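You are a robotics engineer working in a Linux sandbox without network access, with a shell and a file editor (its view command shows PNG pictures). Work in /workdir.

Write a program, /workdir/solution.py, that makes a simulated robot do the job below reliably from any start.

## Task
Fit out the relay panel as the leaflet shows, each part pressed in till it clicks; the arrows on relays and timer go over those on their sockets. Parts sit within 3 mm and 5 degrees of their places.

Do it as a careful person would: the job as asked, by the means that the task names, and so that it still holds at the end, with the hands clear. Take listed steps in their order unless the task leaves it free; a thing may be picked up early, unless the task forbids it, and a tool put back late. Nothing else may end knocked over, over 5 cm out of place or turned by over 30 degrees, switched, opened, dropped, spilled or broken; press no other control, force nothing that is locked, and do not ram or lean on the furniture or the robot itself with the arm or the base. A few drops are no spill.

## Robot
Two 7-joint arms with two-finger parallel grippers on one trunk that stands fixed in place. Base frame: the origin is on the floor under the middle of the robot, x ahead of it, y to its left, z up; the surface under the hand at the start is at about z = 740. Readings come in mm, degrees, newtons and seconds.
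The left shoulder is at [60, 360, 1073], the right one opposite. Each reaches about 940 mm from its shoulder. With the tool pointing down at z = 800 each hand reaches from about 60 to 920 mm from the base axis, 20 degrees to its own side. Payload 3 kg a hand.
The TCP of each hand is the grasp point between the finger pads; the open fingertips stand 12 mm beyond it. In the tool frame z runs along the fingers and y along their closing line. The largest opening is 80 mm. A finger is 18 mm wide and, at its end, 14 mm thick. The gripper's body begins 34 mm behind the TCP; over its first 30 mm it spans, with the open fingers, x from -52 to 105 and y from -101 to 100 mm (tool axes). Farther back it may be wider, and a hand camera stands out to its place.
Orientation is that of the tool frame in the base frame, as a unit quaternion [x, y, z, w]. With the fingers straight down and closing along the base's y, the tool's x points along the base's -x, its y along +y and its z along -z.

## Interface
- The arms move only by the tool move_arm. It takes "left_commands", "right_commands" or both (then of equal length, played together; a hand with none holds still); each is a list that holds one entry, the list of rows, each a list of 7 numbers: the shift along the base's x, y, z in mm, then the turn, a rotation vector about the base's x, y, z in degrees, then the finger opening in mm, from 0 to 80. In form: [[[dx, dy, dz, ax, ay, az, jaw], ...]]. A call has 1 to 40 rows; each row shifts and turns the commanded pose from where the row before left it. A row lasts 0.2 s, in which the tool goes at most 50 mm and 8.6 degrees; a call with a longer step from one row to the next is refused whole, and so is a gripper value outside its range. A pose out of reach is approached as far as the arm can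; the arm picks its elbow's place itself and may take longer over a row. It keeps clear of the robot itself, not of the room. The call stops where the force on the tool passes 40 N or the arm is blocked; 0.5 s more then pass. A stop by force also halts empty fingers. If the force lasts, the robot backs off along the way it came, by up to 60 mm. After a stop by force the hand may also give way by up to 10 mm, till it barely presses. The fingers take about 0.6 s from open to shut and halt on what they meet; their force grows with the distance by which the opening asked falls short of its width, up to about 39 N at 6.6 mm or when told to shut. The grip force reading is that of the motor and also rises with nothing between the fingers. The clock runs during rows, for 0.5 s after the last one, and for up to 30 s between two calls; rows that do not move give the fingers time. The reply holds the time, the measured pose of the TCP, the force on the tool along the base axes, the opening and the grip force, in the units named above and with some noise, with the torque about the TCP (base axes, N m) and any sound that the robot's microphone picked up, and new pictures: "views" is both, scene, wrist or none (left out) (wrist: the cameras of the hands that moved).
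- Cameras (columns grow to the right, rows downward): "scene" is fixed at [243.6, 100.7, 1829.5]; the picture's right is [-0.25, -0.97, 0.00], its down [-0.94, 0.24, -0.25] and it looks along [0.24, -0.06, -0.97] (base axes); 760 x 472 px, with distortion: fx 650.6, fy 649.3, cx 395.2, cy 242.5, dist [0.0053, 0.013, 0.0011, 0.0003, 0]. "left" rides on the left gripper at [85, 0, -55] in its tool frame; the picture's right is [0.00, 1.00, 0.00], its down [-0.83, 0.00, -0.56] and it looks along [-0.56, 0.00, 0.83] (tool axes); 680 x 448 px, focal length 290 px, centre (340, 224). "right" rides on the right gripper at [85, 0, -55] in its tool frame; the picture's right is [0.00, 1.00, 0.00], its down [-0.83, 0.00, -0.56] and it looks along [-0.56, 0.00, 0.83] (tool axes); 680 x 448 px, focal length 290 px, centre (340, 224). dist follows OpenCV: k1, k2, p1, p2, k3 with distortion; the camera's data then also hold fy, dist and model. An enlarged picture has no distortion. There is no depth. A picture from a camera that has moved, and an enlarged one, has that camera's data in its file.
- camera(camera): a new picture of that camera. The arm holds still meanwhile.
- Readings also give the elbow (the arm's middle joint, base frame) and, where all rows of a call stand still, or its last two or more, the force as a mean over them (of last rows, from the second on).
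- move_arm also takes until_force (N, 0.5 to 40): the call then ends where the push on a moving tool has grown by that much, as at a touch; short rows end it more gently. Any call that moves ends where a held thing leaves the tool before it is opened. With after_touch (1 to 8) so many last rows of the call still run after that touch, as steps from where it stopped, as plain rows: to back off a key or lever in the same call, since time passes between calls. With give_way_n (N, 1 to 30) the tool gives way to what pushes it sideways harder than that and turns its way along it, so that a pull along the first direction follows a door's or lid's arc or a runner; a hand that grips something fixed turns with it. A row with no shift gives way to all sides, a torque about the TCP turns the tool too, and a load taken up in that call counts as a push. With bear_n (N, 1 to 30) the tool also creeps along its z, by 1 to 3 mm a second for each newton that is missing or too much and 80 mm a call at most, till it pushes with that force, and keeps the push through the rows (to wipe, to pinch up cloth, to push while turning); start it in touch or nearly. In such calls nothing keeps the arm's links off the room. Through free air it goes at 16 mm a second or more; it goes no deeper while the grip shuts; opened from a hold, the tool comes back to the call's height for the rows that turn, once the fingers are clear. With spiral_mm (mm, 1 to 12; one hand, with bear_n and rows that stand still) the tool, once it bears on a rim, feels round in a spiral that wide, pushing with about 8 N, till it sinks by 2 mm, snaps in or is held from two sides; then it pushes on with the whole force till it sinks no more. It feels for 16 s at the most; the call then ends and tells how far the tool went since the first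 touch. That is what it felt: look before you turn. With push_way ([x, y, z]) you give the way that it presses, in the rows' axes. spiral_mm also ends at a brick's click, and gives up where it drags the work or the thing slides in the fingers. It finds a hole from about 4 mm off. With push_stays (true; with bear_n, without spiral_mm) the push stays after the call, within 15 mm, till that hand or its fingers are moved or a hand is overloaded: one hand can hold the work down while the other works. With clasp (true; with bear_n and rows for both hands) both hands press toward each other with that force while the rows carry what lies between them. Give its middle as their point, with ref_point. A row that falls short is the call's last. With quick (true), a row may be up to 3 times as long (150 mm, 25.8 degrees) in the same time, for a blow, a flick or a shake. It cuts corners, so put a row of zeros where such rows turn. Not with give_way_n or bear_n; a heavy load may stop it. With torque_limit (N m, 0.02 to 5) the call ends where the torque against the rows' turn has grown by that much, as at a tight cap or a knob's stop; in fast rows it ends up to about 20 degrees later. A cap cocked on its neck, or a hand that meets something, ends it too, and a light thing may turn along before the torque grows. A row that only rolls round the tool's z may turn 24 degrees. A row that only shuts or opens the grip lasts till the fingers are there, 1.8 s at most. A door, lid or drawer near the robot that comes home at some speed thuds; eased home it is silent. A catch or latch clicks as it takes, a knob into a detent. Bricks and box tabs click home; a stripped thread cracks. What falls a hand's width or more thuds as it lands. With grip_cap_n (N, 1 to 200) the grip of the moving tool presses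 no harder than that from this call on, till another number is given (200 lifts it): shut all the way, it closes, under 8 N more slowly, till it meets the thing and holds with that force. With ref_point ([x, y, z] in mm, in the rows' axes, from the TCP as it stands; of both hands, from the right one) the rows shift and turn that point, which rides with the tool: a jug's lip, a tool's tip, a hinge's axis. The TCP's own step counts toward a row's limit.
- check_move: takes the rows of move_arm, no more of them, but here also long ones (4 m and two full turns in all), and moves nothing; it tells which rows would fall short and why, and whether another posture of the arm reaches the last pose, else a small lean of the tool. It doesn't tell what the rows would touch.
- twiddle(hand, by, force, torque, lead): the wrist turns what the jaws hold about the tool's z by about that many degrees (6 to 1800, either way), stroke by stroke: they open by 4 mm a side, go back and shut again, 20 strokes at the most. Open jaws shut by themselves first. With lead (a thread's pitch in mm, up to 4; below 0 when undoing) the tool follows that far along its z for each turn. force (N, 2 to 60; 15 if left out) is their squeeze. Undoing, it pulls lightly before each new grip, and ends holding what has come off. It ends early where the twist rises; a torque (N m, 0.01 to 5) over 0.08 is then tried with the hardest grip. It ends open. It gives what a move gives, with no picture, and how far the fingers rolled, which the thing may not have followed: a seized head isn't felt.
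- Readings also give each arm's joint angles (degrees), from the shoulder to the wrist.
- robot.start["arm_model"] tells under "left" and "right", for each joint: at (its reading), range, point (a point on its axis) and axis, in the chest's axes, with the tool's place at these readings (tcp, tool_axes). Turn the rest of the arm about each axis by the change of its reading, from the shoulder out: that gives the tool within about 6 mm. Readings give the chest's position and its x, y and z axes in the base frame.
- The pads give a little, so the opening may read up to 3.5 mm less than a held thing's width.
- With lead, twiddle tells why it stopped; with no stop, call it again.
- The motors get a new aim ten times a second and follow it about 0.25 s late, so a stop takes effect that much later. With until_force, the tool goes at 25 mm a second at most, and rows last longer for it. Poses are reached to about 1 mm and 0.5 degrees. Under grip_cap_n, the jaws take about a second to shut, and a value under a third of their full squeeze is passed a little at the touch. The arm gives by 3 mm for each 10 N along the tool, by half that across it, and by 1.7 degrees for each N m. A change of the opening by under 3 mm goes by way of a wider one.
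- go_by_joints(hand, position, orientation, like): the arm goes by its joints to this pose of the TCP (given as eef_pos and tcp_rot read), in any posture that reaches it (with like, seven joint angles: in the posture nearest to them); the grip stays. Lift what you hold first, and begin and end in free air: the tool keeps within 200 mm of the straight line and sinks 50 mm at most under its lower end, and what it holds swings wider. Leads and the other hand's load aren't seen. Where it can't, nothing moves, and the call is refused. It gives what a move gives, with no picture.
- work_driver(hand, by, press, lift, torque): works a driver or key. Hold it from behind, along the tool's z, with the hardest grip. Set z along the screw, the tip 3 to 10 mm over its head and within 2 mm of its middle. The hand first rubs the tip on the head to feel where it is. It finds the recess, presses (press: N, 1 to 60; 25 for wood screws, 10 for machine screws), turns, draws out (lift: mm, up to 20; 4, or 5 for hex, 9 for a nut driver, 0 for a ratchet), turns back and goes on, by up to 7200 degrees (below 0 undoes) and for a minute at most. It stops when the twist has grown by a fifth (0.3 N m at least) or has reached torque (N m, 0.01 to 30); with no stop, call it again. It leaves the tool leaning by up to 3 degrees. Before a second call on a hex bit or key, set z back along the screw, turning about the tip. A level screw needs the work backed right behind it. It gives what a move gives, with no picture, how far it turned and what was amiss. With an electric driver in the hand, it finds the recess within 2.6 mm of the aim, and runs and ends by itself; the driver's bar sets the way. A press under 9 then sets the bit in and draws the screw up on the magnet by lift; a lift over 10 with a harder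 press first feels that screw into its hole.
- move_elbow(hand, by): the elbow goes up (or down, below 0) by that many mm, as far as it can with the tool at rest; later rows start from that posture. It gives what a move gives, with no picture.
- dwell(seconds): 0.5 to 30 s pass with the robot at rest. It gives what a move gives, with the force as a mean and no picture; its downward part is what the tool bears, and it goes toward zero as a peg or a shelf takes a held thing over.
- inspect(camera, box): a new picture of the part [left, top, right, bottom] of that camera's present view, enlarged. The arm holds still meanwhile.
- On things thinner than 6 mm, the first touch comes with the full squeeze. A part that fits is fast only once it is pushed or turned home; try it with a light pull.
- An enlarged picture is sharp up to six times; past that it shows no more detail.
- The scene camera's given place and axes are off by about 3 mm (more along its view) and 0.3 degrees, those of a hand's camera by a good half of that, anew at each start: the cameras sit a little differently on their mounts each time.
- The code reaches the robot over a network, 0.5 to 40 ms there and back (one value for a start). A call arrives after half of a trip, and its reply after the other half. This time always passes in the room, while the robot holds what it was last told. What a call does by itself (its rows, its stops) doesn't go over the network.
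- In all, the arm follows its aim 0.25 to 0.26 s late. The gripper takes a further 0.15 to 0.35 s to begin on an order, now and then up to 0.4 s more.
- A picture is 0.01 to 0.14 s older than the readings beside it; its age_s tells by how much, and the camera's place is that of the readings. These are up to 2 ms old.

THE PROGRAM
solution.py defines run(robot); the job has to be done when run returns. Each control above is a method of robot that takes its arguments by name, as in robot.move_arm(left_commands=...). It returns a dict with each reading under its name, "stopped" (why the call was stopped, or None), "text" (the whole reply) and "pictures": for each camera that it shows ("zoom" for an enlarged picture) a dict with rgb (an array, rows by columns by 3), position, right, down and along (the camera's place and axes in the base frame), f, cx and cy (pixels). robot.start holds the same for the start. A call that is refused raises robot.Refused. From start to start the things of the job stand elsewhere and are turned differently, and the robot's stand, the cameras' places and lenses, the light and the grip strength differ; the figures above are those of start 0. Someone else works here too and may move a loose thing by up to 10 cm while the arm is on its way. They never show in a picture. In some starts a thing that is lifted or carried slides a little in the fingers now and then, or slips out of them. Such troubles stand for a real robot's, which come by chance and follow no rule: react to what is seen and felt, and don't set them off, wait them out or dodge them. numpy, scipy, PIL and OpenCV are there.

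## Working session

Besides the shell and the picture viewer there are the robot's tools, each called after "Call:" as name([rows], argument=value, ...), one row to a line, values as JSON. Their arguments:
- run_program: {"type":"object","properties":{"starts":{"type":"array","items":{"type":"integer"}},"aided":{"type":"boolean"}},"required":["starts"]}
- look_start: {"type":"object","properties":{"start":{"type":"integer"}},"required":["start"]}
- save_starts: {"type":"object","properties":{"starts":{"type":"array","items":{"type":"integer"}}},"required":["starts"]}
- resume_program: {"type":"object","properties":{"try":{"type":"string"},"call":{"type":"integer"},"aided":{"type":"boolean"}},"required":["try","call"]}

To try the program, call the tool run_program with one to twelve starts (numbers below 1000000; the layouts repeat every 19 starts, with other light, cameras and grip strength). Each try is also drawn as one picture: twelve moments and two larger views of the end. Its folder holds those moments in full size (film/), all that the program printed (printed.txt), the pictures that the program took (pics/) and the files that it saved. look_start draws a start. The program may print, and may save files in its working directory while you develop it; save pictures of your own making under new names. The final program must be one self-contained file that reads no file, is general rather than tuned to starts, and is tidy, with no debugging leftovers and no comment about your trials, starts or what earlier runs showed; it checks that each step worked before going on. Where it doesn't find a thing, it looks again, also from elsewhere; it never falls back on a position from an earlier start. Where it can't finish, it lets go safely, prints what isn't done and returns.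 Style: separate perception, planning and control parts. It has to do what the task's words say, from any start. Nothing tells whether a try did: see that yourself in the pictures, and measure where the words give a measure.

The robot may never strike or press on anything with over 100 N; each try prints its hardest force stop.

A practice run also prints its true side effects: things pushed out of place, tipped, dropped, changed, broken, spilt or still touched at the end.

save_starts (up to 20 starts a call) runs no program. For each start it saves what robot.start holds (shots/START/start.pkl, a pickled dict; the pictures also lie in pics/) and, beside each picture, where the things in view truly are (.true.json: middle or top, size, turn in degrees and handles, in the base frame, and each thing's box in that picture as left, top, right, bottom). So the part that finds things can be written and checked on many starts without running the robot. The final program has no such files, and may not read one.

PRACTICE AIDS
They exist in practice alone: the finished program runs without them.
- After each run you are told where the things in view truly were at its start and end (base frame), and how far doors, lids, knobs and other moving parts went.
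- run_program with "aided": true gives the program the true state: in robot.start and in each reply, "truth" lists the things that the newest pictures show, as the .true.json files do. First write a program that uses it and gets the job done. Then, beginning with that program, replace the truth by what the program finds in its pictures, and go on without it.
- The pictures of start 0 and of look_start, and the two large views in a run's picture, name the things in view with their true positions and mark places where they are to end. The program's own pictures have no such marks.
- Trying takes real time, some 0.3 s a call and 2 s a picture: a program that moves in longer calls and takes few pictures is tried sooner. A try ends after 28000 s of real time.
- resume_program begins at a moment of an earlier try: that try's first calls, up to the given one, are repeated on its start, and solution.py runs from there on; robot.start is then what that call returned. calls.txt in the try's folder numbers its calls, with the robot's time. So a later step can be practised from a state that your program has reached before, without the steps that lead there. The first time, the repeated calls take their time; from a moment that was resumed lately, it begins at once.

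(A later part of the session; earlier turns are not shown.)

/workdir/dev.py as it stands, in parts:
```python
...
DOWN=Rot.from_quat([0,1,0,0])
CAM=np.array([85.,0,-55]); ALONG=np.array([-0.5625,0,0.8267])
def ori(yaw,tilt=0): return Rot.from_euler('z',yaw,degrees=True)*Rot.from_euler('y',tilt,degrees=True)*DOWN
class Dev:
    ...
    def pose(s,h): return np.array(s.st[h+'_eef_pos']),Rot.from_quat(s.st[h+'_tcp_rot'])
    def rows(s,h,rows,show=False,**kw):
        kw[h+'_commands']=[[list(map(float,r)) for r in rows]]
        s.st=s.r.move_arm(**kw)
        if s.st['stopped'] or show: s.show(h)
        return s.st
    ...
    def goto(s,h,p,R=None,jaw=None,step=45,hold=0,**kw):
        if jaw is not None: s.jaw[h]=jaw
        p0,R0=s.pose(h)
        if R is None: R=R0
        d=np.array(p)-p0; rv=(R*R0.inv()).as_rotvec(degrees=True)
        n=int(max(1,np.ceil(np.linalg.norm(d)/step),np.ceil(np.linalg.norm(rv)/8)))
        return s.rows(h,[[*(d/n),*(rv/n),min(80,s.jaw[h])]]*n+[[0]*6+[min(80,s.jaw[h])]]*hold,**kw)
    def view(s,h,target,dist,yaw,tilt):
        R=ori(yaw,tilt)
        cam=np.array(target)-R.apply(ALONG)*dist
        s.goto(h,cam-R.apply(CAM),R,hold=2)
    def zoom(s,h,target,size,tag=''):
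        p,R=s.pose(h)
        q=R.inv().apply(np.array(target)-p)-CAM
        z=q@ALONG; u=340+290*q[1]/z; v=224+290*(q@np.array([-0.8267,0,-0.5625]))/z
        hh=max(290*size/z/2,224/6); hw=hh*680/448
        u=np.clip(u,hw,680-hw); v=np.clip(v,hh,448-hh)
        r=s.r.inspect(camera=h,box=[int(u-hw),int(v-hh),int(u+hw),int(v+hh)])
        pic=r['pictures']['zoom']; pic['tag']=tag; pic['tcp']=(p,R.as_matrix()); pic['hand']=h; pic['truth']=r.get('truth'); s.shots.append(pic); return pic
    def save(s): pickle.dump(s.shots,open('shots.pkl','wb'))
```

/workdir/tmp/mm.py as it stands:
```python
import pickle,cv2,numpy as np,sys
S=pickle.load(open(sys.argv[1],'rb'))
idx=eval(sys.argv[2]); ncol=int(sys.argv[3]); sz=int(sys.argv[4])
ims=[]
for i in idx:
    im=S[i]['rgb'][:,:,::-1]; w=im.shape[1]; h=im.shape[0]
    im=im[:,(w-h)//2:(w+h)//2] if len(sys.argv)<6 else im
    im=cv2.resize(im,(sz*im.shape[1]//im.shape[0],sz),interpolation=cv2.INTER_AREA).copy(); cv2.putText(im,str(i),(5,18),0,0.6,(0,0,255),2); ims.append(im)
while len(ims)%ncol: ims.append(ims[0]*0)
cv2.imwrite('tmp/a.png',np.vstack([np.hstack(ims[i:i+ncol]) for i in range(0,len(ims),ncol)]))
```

View /workdir/tmp/b.png

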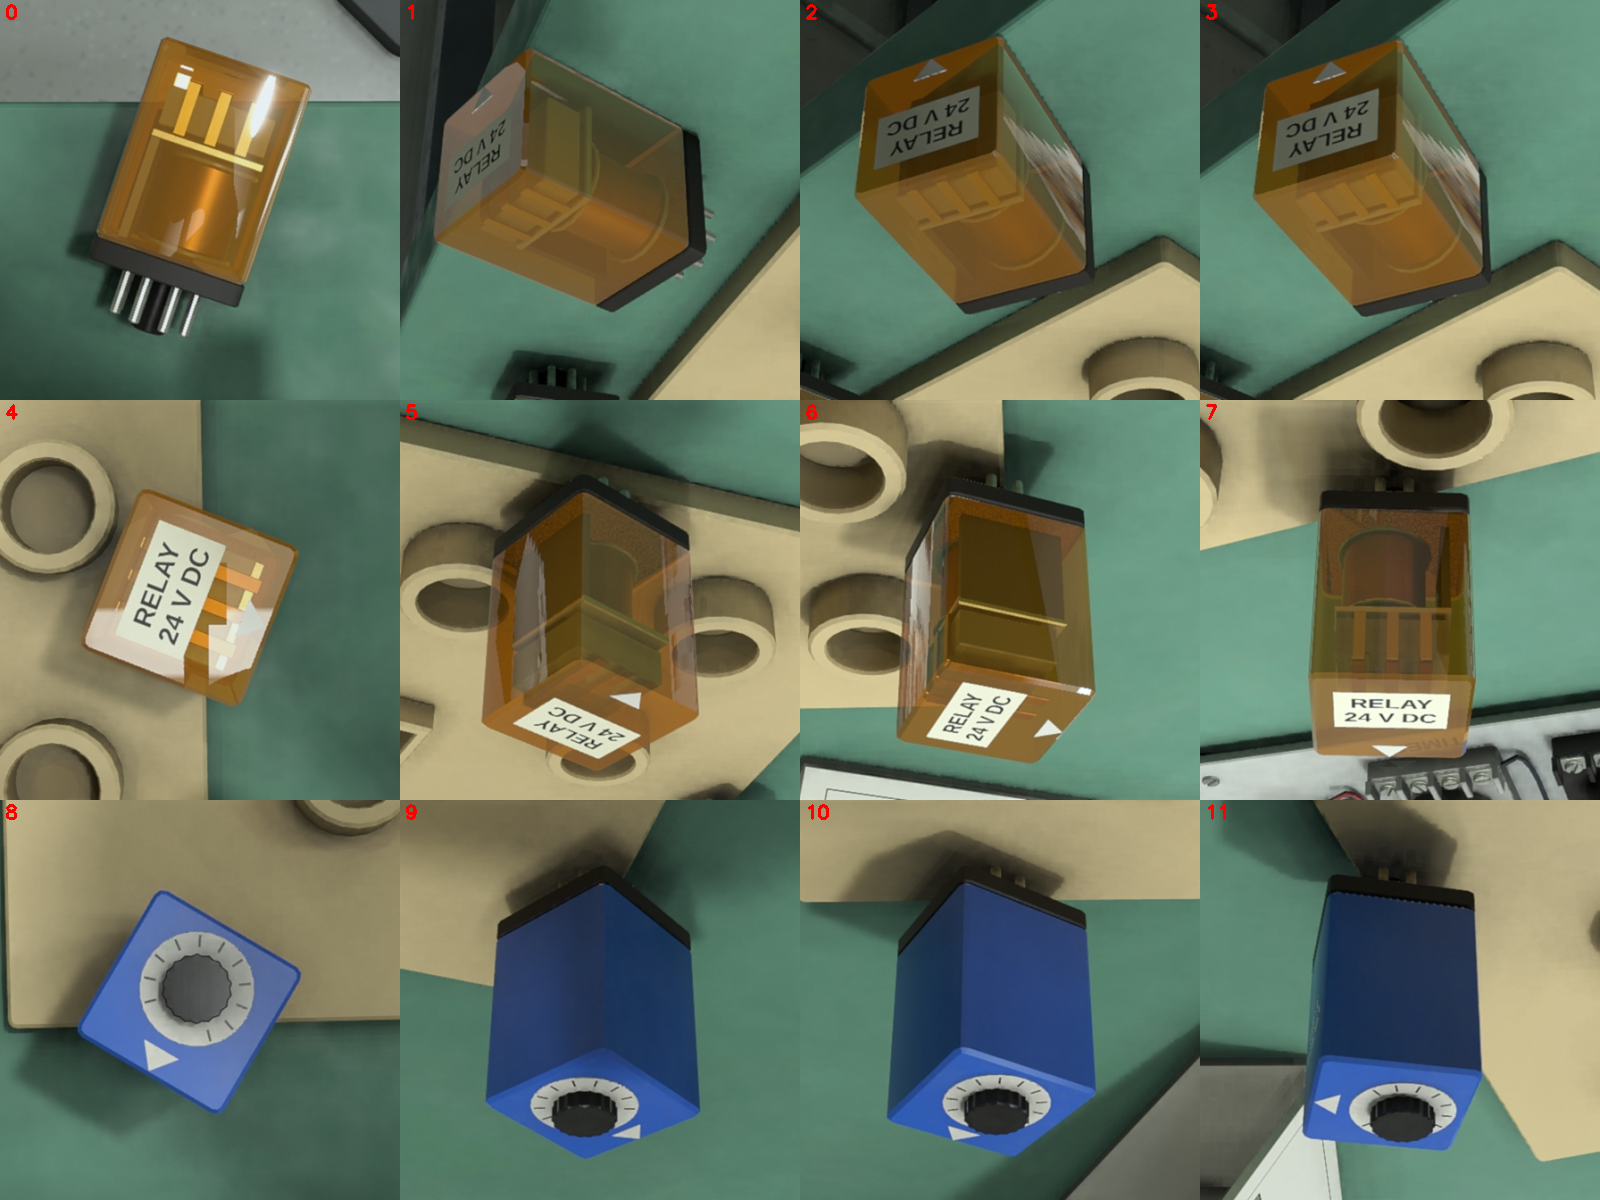

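View /workdir/tmp/a.png

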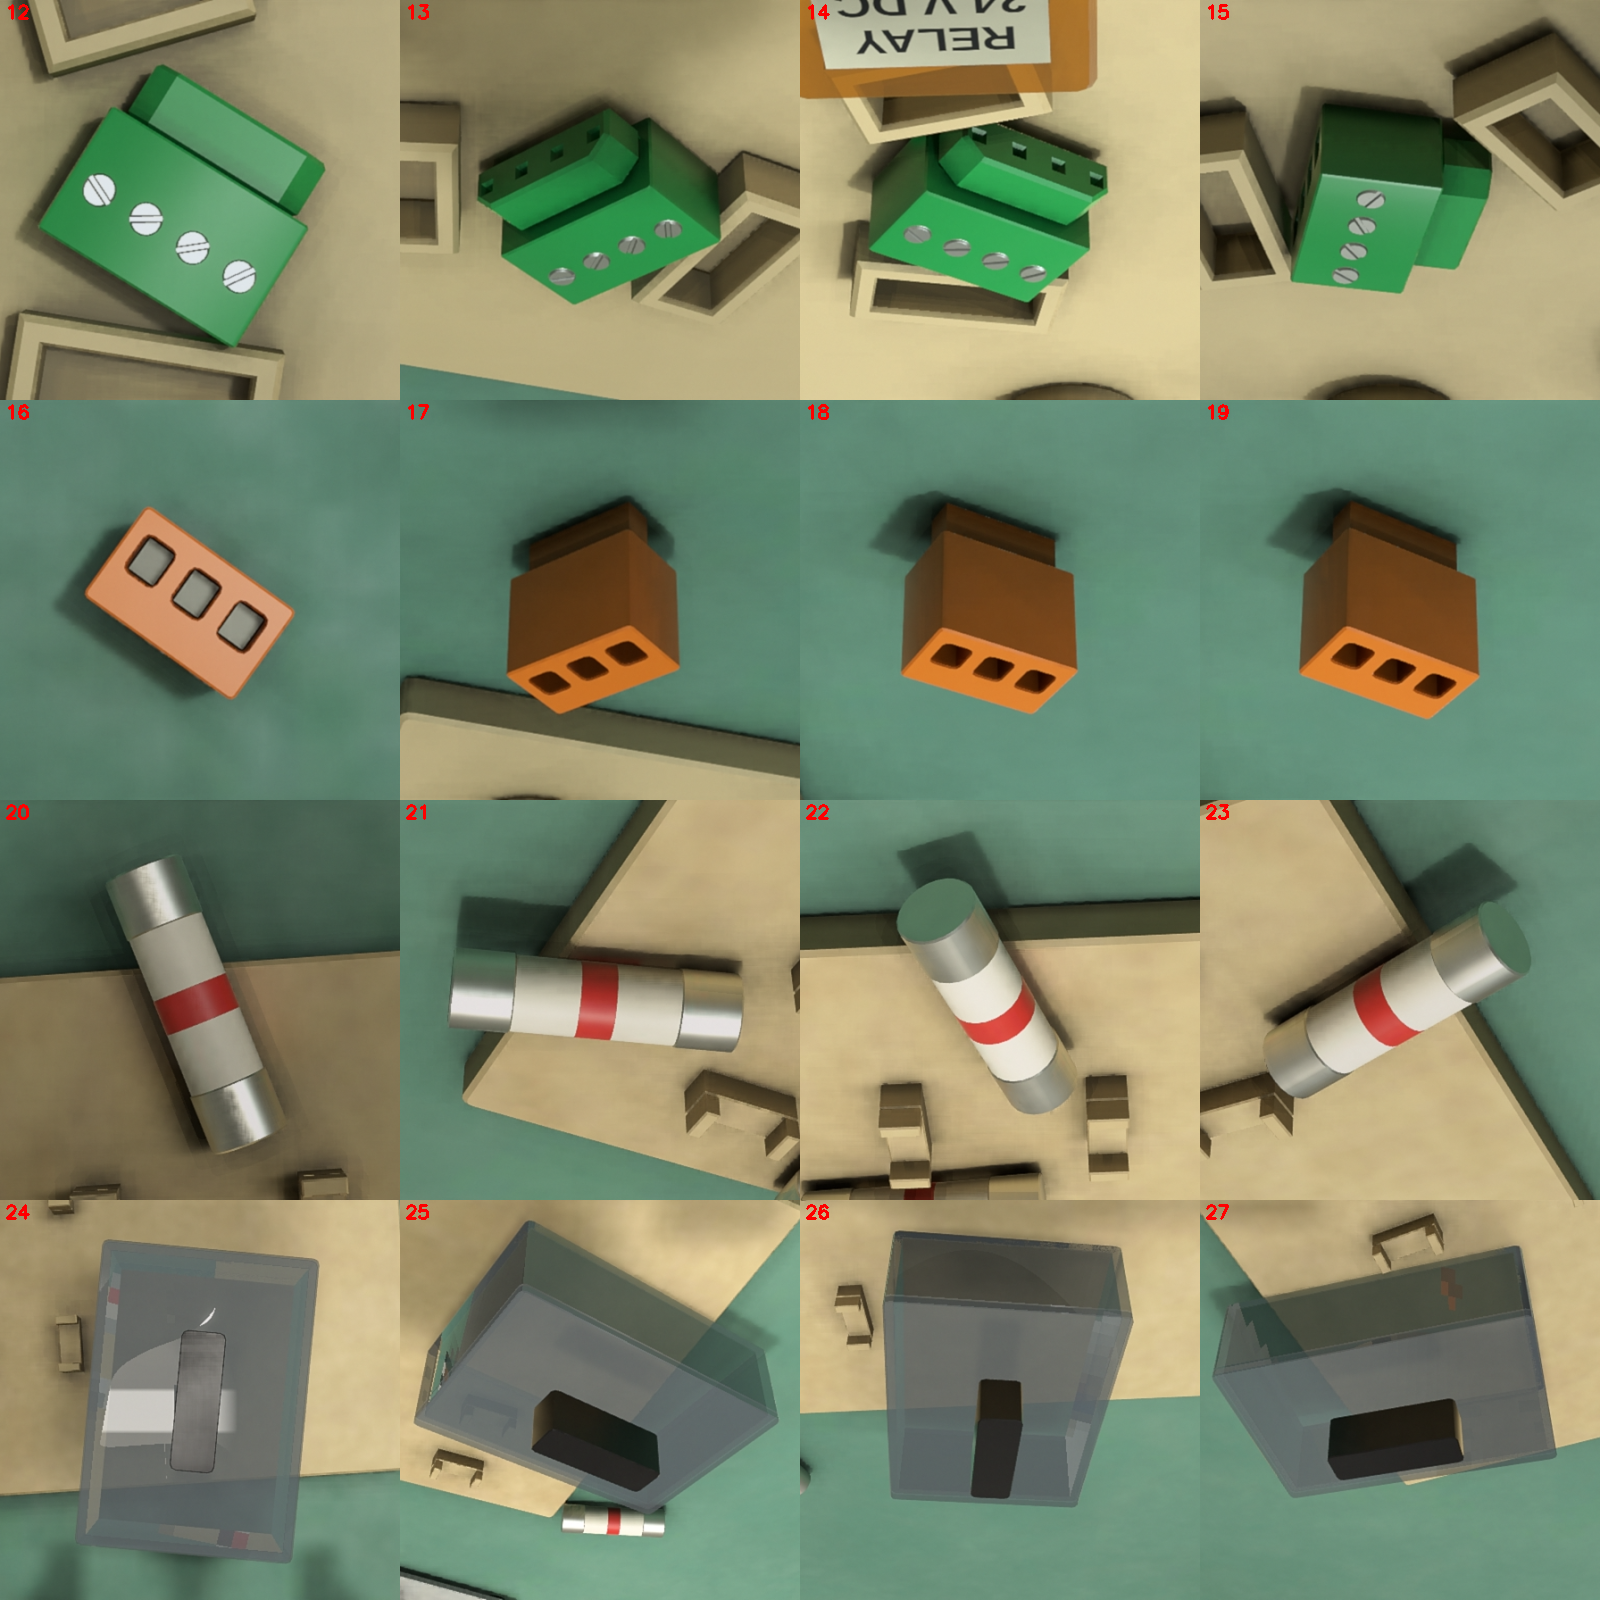

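```bash
cd /workdir; cat > solution.py <<'E'
import sys,os; sys.path.insert(0,'/workdir')
from dev import *
def run(robot):
    d=Dev(robot)
    d.goto('left',[400,450,1050],DOWN)
    c=np.array([533,-64,750.]); Rp=Rot.from_euler('z',-85,degrees=True)
    for yaw,tilt in [(0,34),(0,0),(45,10),(90,0),(90,34),(-45,0),(-90,0),(-90,34),(0,-20)]:
        d.view('right',c,300,yaw,tilt); d.rows('right',[[0]*6+[80]]*3,show=True)
        d.zoom('right',c,260,'all')
        for x in (-97,10,105):
            d.zoom('right',c+Rp.apply([x,0,5]),130 if x<100 else 100,'part')
    # gripper seen by the other hand
    d.goto('right',[500,-150,1000],ori(0,0))
    tgt=np.array([480,-150,1080.])
    Rl=Rot.from_euler('z',-90,degrees=True)*Rot.from_euler('y',-55.77,degrees=True)*DOWN
    cam=tgt+[0,420,-40]
    d.goto('left',cam-Rl.apply(CAM),Rl,hold=3,show=True)
    d.zoom('left',tgt,330,'grip')
    d.goto('right',[500,-150,1000],ori(90,0),hold=3)
    d.zoom('left',tgt,330,'grip')
    d.zoom('left',[500,-150,1020],120,'grip')
    d.goto('right',[500,-150,1000],ori(90,0),jaw=20,hold=5)
    d.zoom('left',[500,-150,1020],120,'grip')
    d.goto('right',[500,-150,1000],ori(0,0),hold=3)
    d.zoom('left',[480,-150,1040],170,'grip')
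    d.save()
E
```

```text
(no output)
```

Call:
run_program(starts=[4], aided=true)

```text
start 4: the program ran to its end; ended at 49 s after 65 calls; force stops 0; side effects: none; picture: runs/004_start4/film.png
truly, at the start (base frame, mm): relay panel middle [533.0, -64.0, 759.0], turned -85.0 degrees; cartridge fuse middle [652.0, 93.0, 747.0], turned -65.0 degrees; cartridge fuse middle [726.0, 150.0, 757.0], turned -112.0 degrees; cartridge fuse middle [641.0, 352.0, 747.0], turned 169.0 degrees; fuse cover middle [686.0, 258.0, 775.0], turned 140.0 degrees; amber relay middle [658.0, -62.0, 771.0], turned -28.0 degrees; amber relay middle [781.0, -237.0, 771.0], turned 90.0 degrees; amber relay middle [605.0, -454.0, 771.0], turned 125.0 degrees; blue timer middle [738.0, -167.0, 757.0], turned 95.0 degrees; green terminal plug middle [758.0, -69.0, 754.0], turned 137.0 degrees; orange terminal plug middle [792.0, -323.0, 747.0], turned -90.0 degrees; fuse board middle [624.0, 220.0, 750.0], turned -90.0 degrees; relay board middle [624.0, -340.0, 752.0], turned -90.0 degrees; relay panel leaflet middle [918.0, -16.0, 873.0], turned -88.0 degrees
truly, at the end (base frame, mm): relay panel middle [533.0, -64.0, 759.0], turned -85.0 degrees; cartridge fuse middle [652.0, 93.0, 747.0], turned -65.0 degrees; cartridge fuse middle [726.0, 150.0, 757.0], turned -112.0 degrees; cartridge fuse middle [641.0, 352.0, 747.0], turned 169.0 degrees; fuse cover middle [686.0, 258.0, 775.0], turned 140.0 degrees; amber relay middle [658.0, -62.0, 771.0], turned -28.0 degrees; amber relay middle [781.0, -237.0, 771.0], turned 90.0 degrees; amber relay middle [605.0, -454.0, 771.0], turned 125.0 degrees; blue timer middle [738.0, -167.0, 757.0], turned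 95.0 degrees; green terminal plug middle [758.0, -69.0, 754.0], turned 137.0 degrees; orange terminal plug middle [792.0, -323.0, 747.0], turned -90.0 degrees; relay board middle [624.0, -340.0, 752.0], turned -90.0 degrees; fuse board middle [624.0, 220.0, 750.0], turned -90.0 degrees
5.0 [570.8, -62.2, 955.5] F [-0.2, 1.7, -0.4] T [0.0, 0.03, 0.01] w 80.1 g 0.1 None []
8.1 [450.5, -65.5, 944.1] F [1.0, 0.6, 0.1] T [0.03, 0.01, -0.01] w 80.1 g 0.1 None []
11.4 [497.8, -98.6, 954.5] F [0.3, -0.5, -0.5] T [0.0, -0.01, 0.02] w 80.1 g 0.1 None []
14.7 [533.2, -148.1, 944.5] F [0.4, 0.2, -0.9] T [0.02, 0.02, -0.01] w 80.1 g 0.0 None []
17.8 [532.0, -25.4, 957.3] F [0.6, -0.2, -0.3] T [-0.02, 0.0, 0.0] w 80.1 g 0.0 None []
23.4 [475.5, -6.0, 942.0] F [0.0, -0.2, 0.0] T [-0.01, 0.01, -0.01] w 80.1 g 0.1 None []
26.8 [533.4, 20.4, 943.5] F [0.1, -0.6, 0.6] T [0.04, -0.01, 0.0] w 80.1 g 0.1 None []
29.9 [533.4, -102.5, 956.5] F [0.3, -0.1, 0.8] T [0.01, 0.03, 0.0] w 80.1 g 0.1 None []
34.6 [386.5, -63.8, 903.0] F [0.1, -0.7, -0.4] T [0.01, 0.03, 0.03] w 80.1 g 0.0 None []
39.9 [480.5, 178.0, 1079.9] F [0.6, -0.4, 0.1] T [-0.01, -0.01, 0.02] w 80.0 g 0.2 None []
```

```bash
cd /workdir; python3 tmp/mm.py runs/004_start4/shots.pkl "range(36,41)" 2 448 1; cp tmp/a.png tmp/b.png;  python3 tmp/mm.py runs/004_start4/shots.pkl "[5,6,7,33,34,35]" 2 448 1
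```

```text
(no output)
```

View /workdir/tmp/b.png

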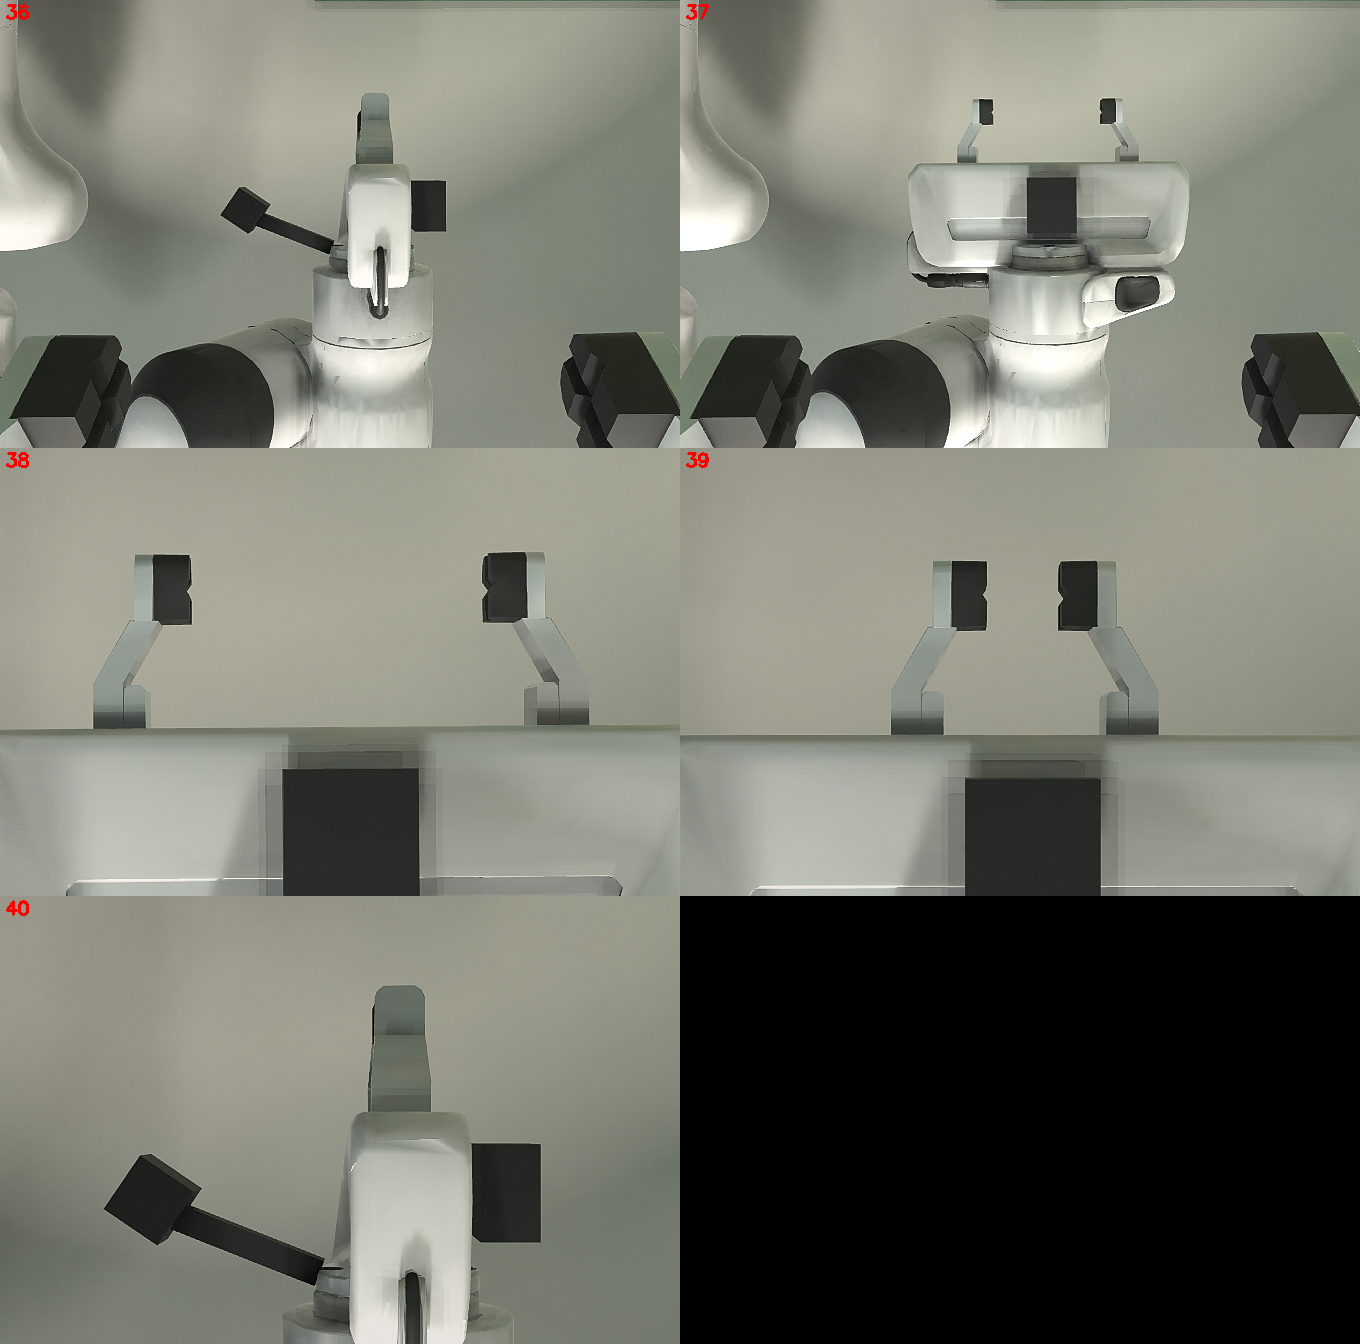

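View /workdir/tmp/a.png

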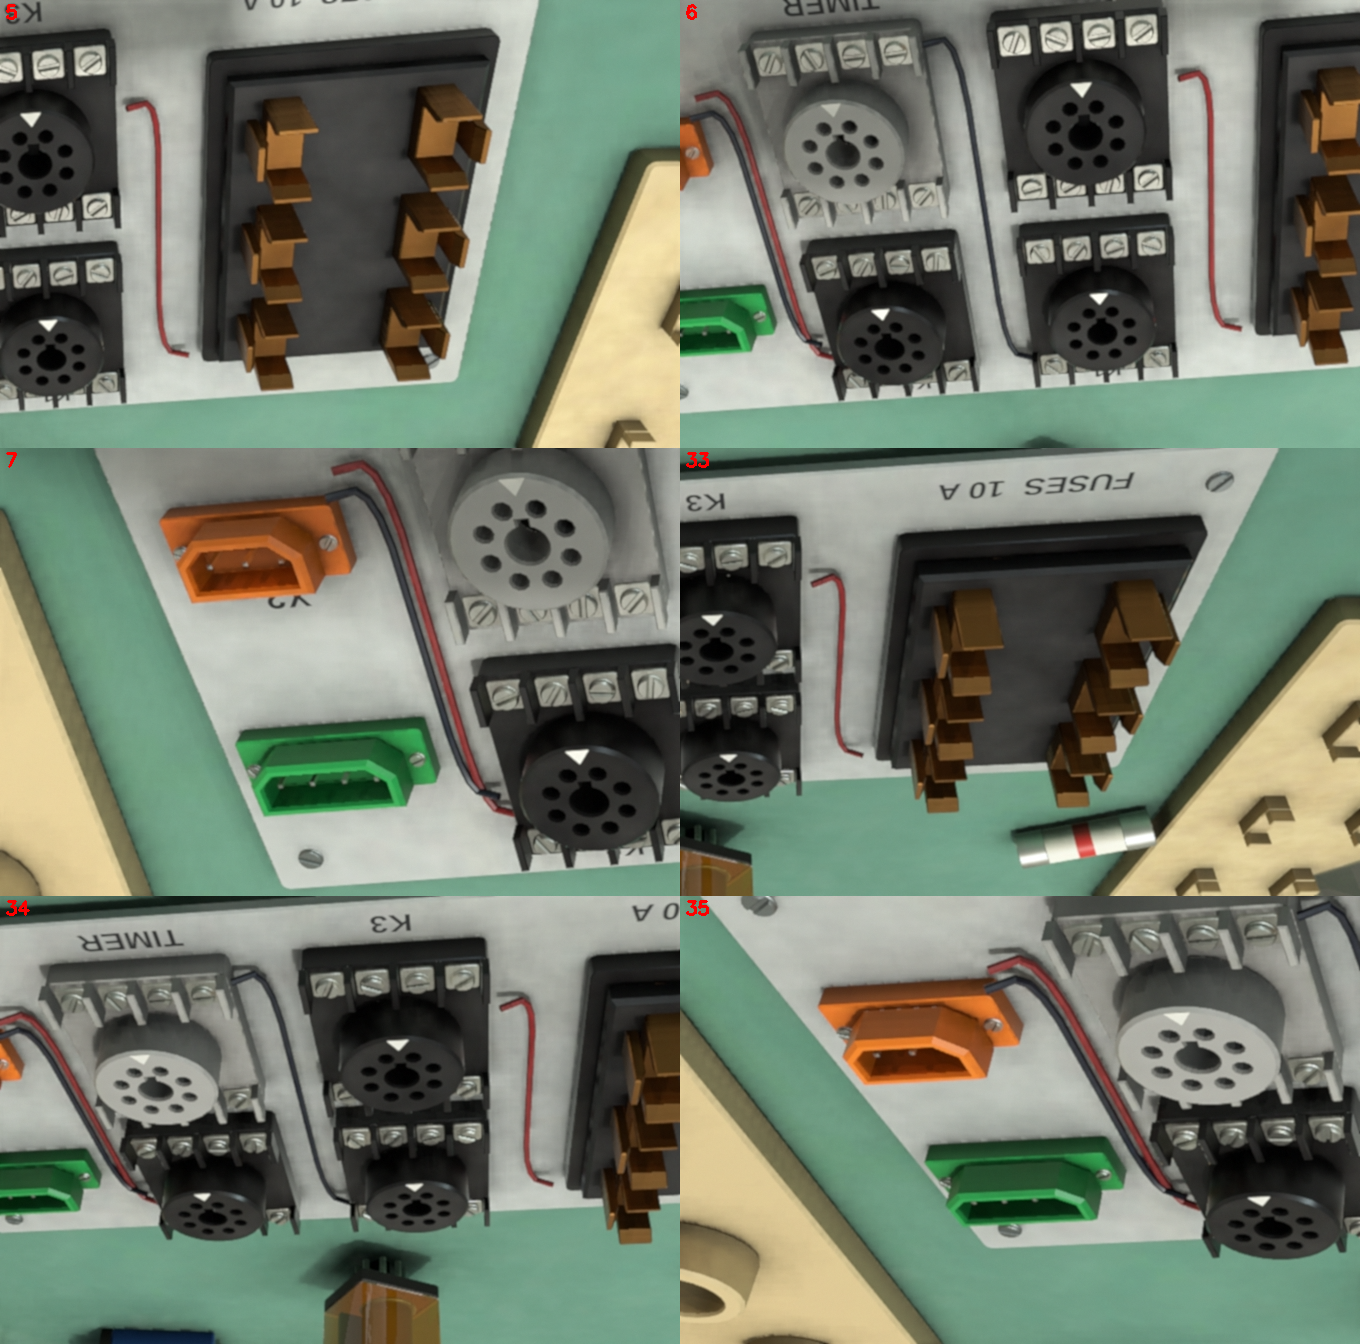

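```bash
cd /workdir; cat > tmp/geo.py <<'E'
import pickle,cv2,numpy as np
from scipy.spatial.transform import Rotation as Rot
from scipy.optimize import least_squares
def cam(p,off=None):
    R=np.array([p['right'],p['down'],p['along']]).T
    u,_,vt=np.linalg.svd(R); R=u@vt; t=np.array(p['position'],float)
    if off is not None:
        t=t+R@off[:3]; R=R@Rot.from_rotvec(off[3:6],degrees=True).as_matrix()
    return R,t
def proj(p,X,off=None):
    R,t=cam(p,off); q=(np.asarray(X,float)-t)@R
    return np.stack([p['cx']-.5+p['f']*q[...,0]/q[...,2],p['cy']-.5+p['f']*q[...,1]/q[...,2]],-1)
def ray(p,uv,off=None):
    R,t=cam(p,off); uv=np.asarray(uv,float)
    d=np.stack([(uv[...,0]+.5-p['cx'])/p['f'],(uv[...,1]+.5-p['cy'])/p['f'],np.ones(uv.shape[:-1])],-1)@R.T
    return t,d/np.linalg.norm(d,axis=-1,keepdims=True)
def ortho(p,o,ex,ey,xs,ys,off=None):
    X=np.asarray(o)+xs[None,:,None]*np.asarray(ex)+ys[:,None,None]*np.asarray(ey)
    uv=proj(p,X,off).astype(np.float32)
    return cv2.remap(p['rgb'],uv[...,0],uv[...,1],cv2.INTER_LINEAR)
E
cat > tmp/g1.py <<'E'
import sys; sys.path.insert(0,'tmp')
from geo import *
S=pickle.load(open('runs/004_start4/shots.pkl','rb'))
def at(i,uv,y):
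    t,d=ray(S[i],uv); X=t+d*(y-t[1])/d[1]; return np.round(X-[500,-150,1000],1)
print('38',[ (uv,at(38,uv,-141)) for uv in [(135,107),(153,107),(191,107),(191,176),(190,143),(94,235),(150,240),(94,280),(483,107),(544,107),(589,235)]])
print('37',[ (uv,at(37,uv,-150+12)) for uv in [(228,175),(240,163),(508,175),(500,262),(240,262)]], [ (uv,at(37,uv,-150+44)) for uv in [(310,335),(408,335),(494,285),(310,270)]],[ (uv,at(37,uv,-150+52)) for uv in [(347,178),(396,232)]])
print('40',[ (uv,at(40,uv,-150+14)) for uv in [(150,258),(104,313),(158,348),(201,292),(324,362),(316,389),(540,248),(540,346),(472,248)]], [ (uv,at(40,uv,-150+95)) for uv in [(351,225),(471,225),(351,440),(360,215)]],[ (uv,at(40,uv,-150+60)) for uv in [(376,95),(424,95),(370,200),(430,200)]])
print('36',[ (uv,at(36,uv,-150)) for uv in [(313,270),(432,270),(313,340),(432,345),(432,448),(130,390),(200,340),(270,315)]])
E
python3 tmp/g1.py | sed 's/array//g; s/  */ /g'
cat > tmp/ba.py <<'E'
import sys; sys.path.insert(0,'tmp')
from geo import *
def calib(S,z0=745):
    F=[]
    sift=cv2.SIFT_create(600)
    for p in S:
        t,d=ray(p,[340,224]); c=t+d*(z0-t[2])/d[2]
        res=np.linalg.norm(c-t)/p['f']*1.1
        xs=np.arange(-330,330)*res
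        o=ortho(p,c,[1,0,0],[0,-1,0],xs,xs)
        k,de=sift.detectAndCompute(cv2.cvtColor(o,cv2.COLOR_RGB2GRAY),(cv2.erode((o.sum(2)>0).astype(np.uint8),np.ones((21,21)))*255).astype(np.uint8))
        P=np.array([kk.pt for kk in k]); X=c+np.stack([(P[:,0]-330)*res,-(P[:,1]-330)*res,0*P[:,0]],1)
        F.append((proj(p,X),de,X))
    M=[]
    bf=cv2.BFMatcher()
    for i in range(len(S)):
        for j in range(i):
            if np.linalg.norm(S[i]['position']-S[j]['position'])<30: continue
            for a,b in bf.knnMatch(F[i][1],F[j][1],k=2):
                if a.distance<.7*b.distance and np.linalg.norm(F[i][2][a.queryIdx]-F[j][2][a.trainIdx])<20:
                    M.append((i,j,*F[i][0][a.queryIdx],*F[j][0][a.trainIdx]))
    M=np.array(M); I=M[:,0].astype(int); J=M[:,1].astype(int)
    def res(off):
        T1=np.zeros((len(M),3));D1=T1.copy();T2=T1.copy();D2=T1.copy()
        for i,p in enumerate(S):
            m=I==i
            if m.any(): T1[m],D1[m]=ray(p,M[m,2:4],off)
            m=J==i
            if m.any(): T2[m],D2[m]=ray(p,M[m,4:6],off)
        n=np.cross(D1,D2); n/=np.linalg.norm(n,axis=1,keepdims=True)
        return ((T1-T2)*n).sum(1)
    x=np.zeros(6)
    for fs in(2,.5,.2):
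        r=least_squares(res,x,loss='cauchy',f_scale=fs); x=r.x
    print(len(M),'med',np.median(abs(res(np.zeros(6)))),np.median(abs(r.fun)),np.round(x,3),'sd',np.round(np.sqrt(np.diag(np.linalg.inv(r.jac.T@r.jac)))*.2,3))
    return x
if __name__=='__main__':
    S=pickle.load(open('runs/004_start4/shots.pkl','rb'))[:36]
    np.save('tmp/off4.npy',calib(S))
E
python3 tmp/ba.py
```

```text
38 [((135, 107), ([-55.5, 9. , -11. ])), ((153, 107), ([-50.8, 9. , -11.1])), ((191, 107), ([-40.8, 9. , -11.1])), ((191, 176), ([-40.7, 9. , 7.1])), ((190, 143), ([-41. , 9. , -1.6])), ((94, 235), ([-66.2, 9. , 22.7])), ((150, 240), ([-51.4, 9. , 23.9])), ((94, 280), ([-66.1, 9. , 34.5])), ((483, 107), ([ 36.1, 9. , -11.4])), ((544, 107), ([ 52.2, 9. , -11.4])), ((589, 235), ([64.2, 9. , 22.3]))]
37 [((228, 175), ([-101. , 12. , 43.8])), ((240, 163), ([-92.4, 12. , 35.2])), ((508, 175), ([99.2, 12. , 43.2])), ((500, 262), ([ 93.7, 12. , 105.5])), ((240, 262), ([-92.2, 12. , 105.9]))] [((310, 335), ([-40.4, 44. , 148.8])), ((408, 335), ([ 24.1, 44. , 148.7])), ((494, 285), ([ 80.8, 44. , 115.6])), ((310, 270), ([-40.6, 44. , 106. ]))] [((347, 178), ([-16.5, 52. , 45.2])), ((396, 232), ([15.3, 52. , 79.9]))]
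40 [((150, 258), ([-91. , 14. , 51.6])), ((104, 313), ([-107.8, 14. , 71.9])), ((158, 348), ([-87.9, 14. , 84.7])), ((201, 292), ([-72.2, 14. , 64.1])), ((324, 362), ([-27. , 14. , 89.6])), ((316, 389), ([-29.9, 14. , 99.6])), ((540, 248), ([52.3, 14. , 47.5])), ((540, 346), ([52.4, 14. , 83.6])), ((472, 248), ([27.3, 14. , 47.6]))] [((351, 225), ([-17.9, 95. , 39.6])), ((471, 225), ([17.4, 95. , 39.5])), ((351, 440), ([-17.7, 95. , 102.9])), ((360, 215), ([-15.2, 95. , 36.7]))] [((376, 95), ([-9.6, 60. , -2.9])), ((424, 95), ([ 6.1, 60. , -3. ])), ((370, 200), ([-11.4, 60. , 31.3])), ((430, 200), ([ 8.1, 60. , 31.2]))]
36 [((313, 270), ([-40. , 0. , 113.6])), ((432, 270), ([ 47.7, 0. , 113.4])), ((313, 340), ([-39.8, 0. , 165.1])), ((432, 345), ([ 47.9, 0. , 168.6])), ((432, 448), ([ 48.1, 0. , 244.5])), ((130, 390), ([-174.2, 0. , 202.1])), ((200, 340), ([-122.9, 0. , 165.2])), ((270, 315), ([-71.5, -0. , 146.8]))]
4302 med 0.7114469880294756 0.2010673737105385 [ 0.213  0.181 30.441 -0.279 -0.063 -0.209] sd [0.105 0.071 1.836 0.014 0.023 0.044]
```

```bash
cd /workdir; sed -i 's/return ((T1-T2)\*n).sum(1)/return np.r_[((T1-T2)*n).sum(1),np.full(400,off[2]*.1)]/' tmp/ba.py; python3 tmp/ba.py; cat > tmp/sw.py <<'E'
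import sys; sys.path.insert(0,'tmp')
from geo import *
S=pickle.load(open('runs/004_start4/shots.pkl','rb'))[:36]
off=np.load('tmp/off4.npy')
Rp=Rot.from_euler('z',-85,degrees=True).as_matrix()
# plane sweep -> true ortho + height
xs=np.arange(-150,150.01,.25); ys=-np.arange(-80,80.01,.25)
V=[p for p in S if p['tag']=='part'][:24]
best=np.full((len(ys),len(xs)),1e9,np.float32); H=best*0; C=np.zeros(best.shape+(3,),np.uint8)
for z in np.arange(0,40,.5):
    O=np.array([ortho(p,[533,-64,740+z],Rp[:,0],Rp[:,1],xs,ys,off) for p in V]).astype(np.float32)
    W=np.array([cv2.erode((o.sum(2)>0).astype(np.uint8),np.ones((9,9))) for o in O]).astype(np.float32)
    G=np.log(O.mean(3)+8); G=np.array([cv2.GaussianBlur(g,(0,0),.8)-cv2.GaussianBlur(g,(0,0),4) for g in G])
    n=W.sum(0)+1e-6; m=(G*W).sum(0)/n
    num=cv2.GaussianBlur((((G-m)**2)*W).sum(0)/n,(0,0),4); den=cv2.GaussianBlur(((G**2)*W).sum(0)/n,(0,0),4)
    c=(num+1e-4)/(den+1e-4); c[n<3]=1
    b=c<best; best[b]=c[b]; H[b]=z; C[b]=((O*W[...,None]).sum(0)/n[...,None])[b]
np.save('tmp/H.npy',H)
Hc=cv2.applyColorMap((H*6.3).astype(np.uint8),cv2.COLORMAP_TURBO); Hc[best>.6]=0
C=C[:,:,::-1].copy()
for x in range(-150,151,10):
    cv2.line(C,((x+150)*4,0),((x+150)*4,8),(0,0,255),1)
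    if x%50==0: cv2.putText(C,str(x),((x+150)*4+2,18),0,.4,(0,0,255))
for y in range(-80,81,10):
    cv2.line(C,(0,(80-y)*4),(8,(80-y)*4),(0,0,255),1); cv2.putText(C,str(y),(8,(80-y)*4+4),0,.35,(0,0,255))
for z in range(0,40,4):
    Hc[0:14,z*10:z*10+40]=cv2.applyColorMap(np.uint8([[z*6.3]]),cv2.COLORMAP_TURBO); cv2.putText(Hc,str(z),(z*10,12),0,.4,(255,255,255))
cv2.imwrite('tmp/a.png',np.vstack([C,Hc]))
E
time python3 tmp/sw.py
```

```text
4302 med 0.6119538180293507 0.19624540806354562 [-0.386  0.18   0.074 -0.286  0.076 -0.501] sd [0.1   0.08  0.1   0.015 0.019 0.042]
real	5m5.226s
user	4m3.438s
sys	1m11.767s
```

View /workdir/tmp/a.png

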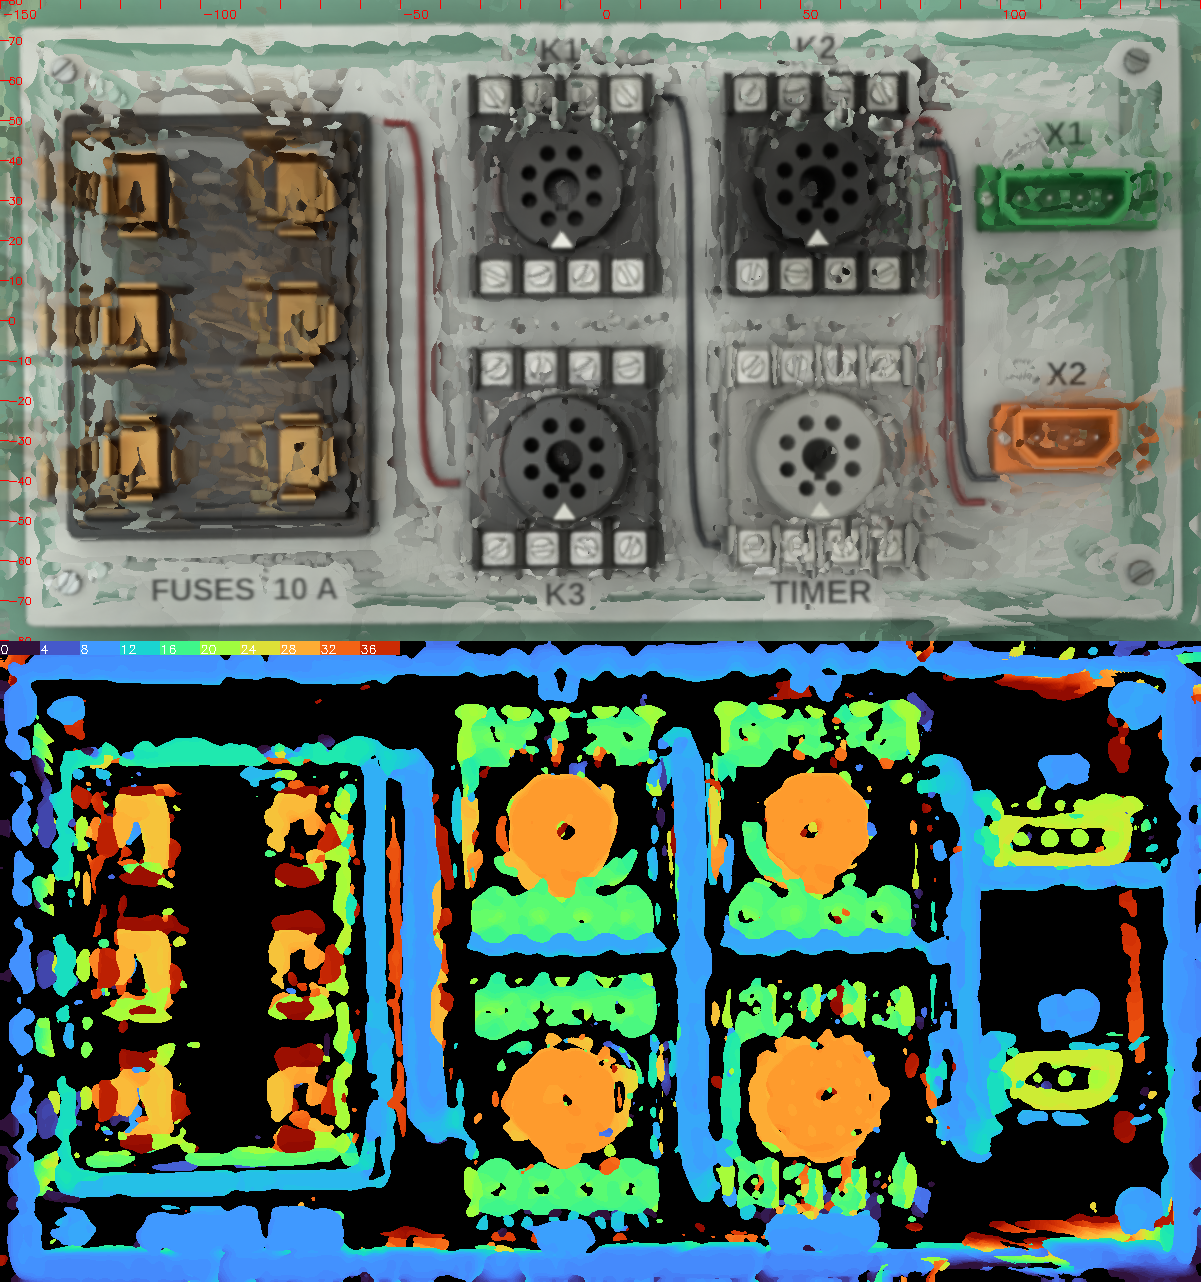

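```bash
cd /workdir; cat >> dev.py <<'E'
    def fine(s,h,p,R,n=3):
        for i in range(n):
            p0,R0=s.pose(h)
            if np.linalg.norm(p-p0)<.3 and (R*R0.inv()).magnitude()<.004: break
            s.goto(h,p,R,hold=2)
    def yawto(s,h,p,yaw,jaw=None):
        p0,R0=s.pose(h); y0=s.yaw.get(h,0) if hasattr(s,'yaw') else 0
        if not hasattr(s,'yaw'): s.yaw={}
        n=int(abs(yaw-y0)//120+1)
        for k in range(1,n+1): s.goto(h,p0+(np.array(p)-p0)*k/n,ori(y0+(yaw-y0)*k/n),jaw=jaw,hold=1)
        s.yaw[h]=yaw
E
cat > solution.py <<'E'
import sys,os; sys.path.insert(0,'/workdir')
from dev import *
def run(robot):
    d=Dev(robot)
    c=np.array([533,-64.1,740.]); PY=-84.5; Rp=Rot.from_euler('z',PY,degrees=True)
    def job(h,p,yaw,w,tgt,tyaw,name,steps):
        print('==',name)
        p=np.array(p,float); tgt=c+Rp.apply(tgt)
        d.yawto(h,[*p[:2],880],yaw,jaw=w+20)
        d.goto(h,p+[0,0,25],ori(yaw),hold=2); d.fine(h,p+[0,0,25],ori(yaw))
        d.goto(h,p,ori(yaw),step=8,hold=2,show=True)
        d.jaw[h]=0; d.rows(h,[[0]*7]*2,show=True)
        d.goto(h,[*p[:2],880],ori(yaw),hold=2,show=True)
        d.zoom(h,d.pose(h)[0]-[0,0,15],110,name)
        d.yawto(h,[*tgt[:2],880],tyaw)
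        d.goto(h,tgt+[0,0,steps],ori(tyaw),hold=2); d.fine(h,tgt+[0,0,steps],ori(tyaw))
        d.zoom(h,d.pose(h)[0]-[0,0,15],110,name); print('target',tgt)
        d.rows(h,[[0,0,-2,0,0,0,0]]*int(steps/2+4),until_force=3,show=True)
        for i in range(14):
            d.rows(h,[[0,0,-1.5,0,0,0,0],[0]*7,[0]*7],show=True)
            if d.st[h+'_wrist_force'][2]>28 or d.st['stopped']: break
        d.zoom(h,d.pose(h)[0]-[0,0,15],110,name)
        d.goto(h,d.pose(h)[0]+[0,0,1.5],None,hold=2,show=True)
        d.jaw[h]=w+7; d.rows(h,[[0]*6+[w+7]]*3,show=True)
        d.goto(h,[*tgt[:2],880],ori(tyaw))
    d.goto('right',[400,-450,1000],DOWN)
    job('left',[652,93,753.5],-65,14,[-97,0,41.5],PY,'fuse',20)
    job('left',[686,258,795],50,14,[-97,0,58],PY+90,'cover',40)
    print(robot.check_move(left_commands=[[[400,0,0,0,0,0,50]]])['text'])
    print(robot.check_move(left_commands=[[[0,0,0,0,0,170,50]]])['text'])
    d.yawto('left',[400,450,1000],0)
    job('right',[658,-62,793],-28,34,[54,34,70],PY,'relay',22)
    job('right',[758,-69,768],137-180,15,[116,30,41],PY+180,'green',18)
    d.save()
E
```

```text
(no output)
```

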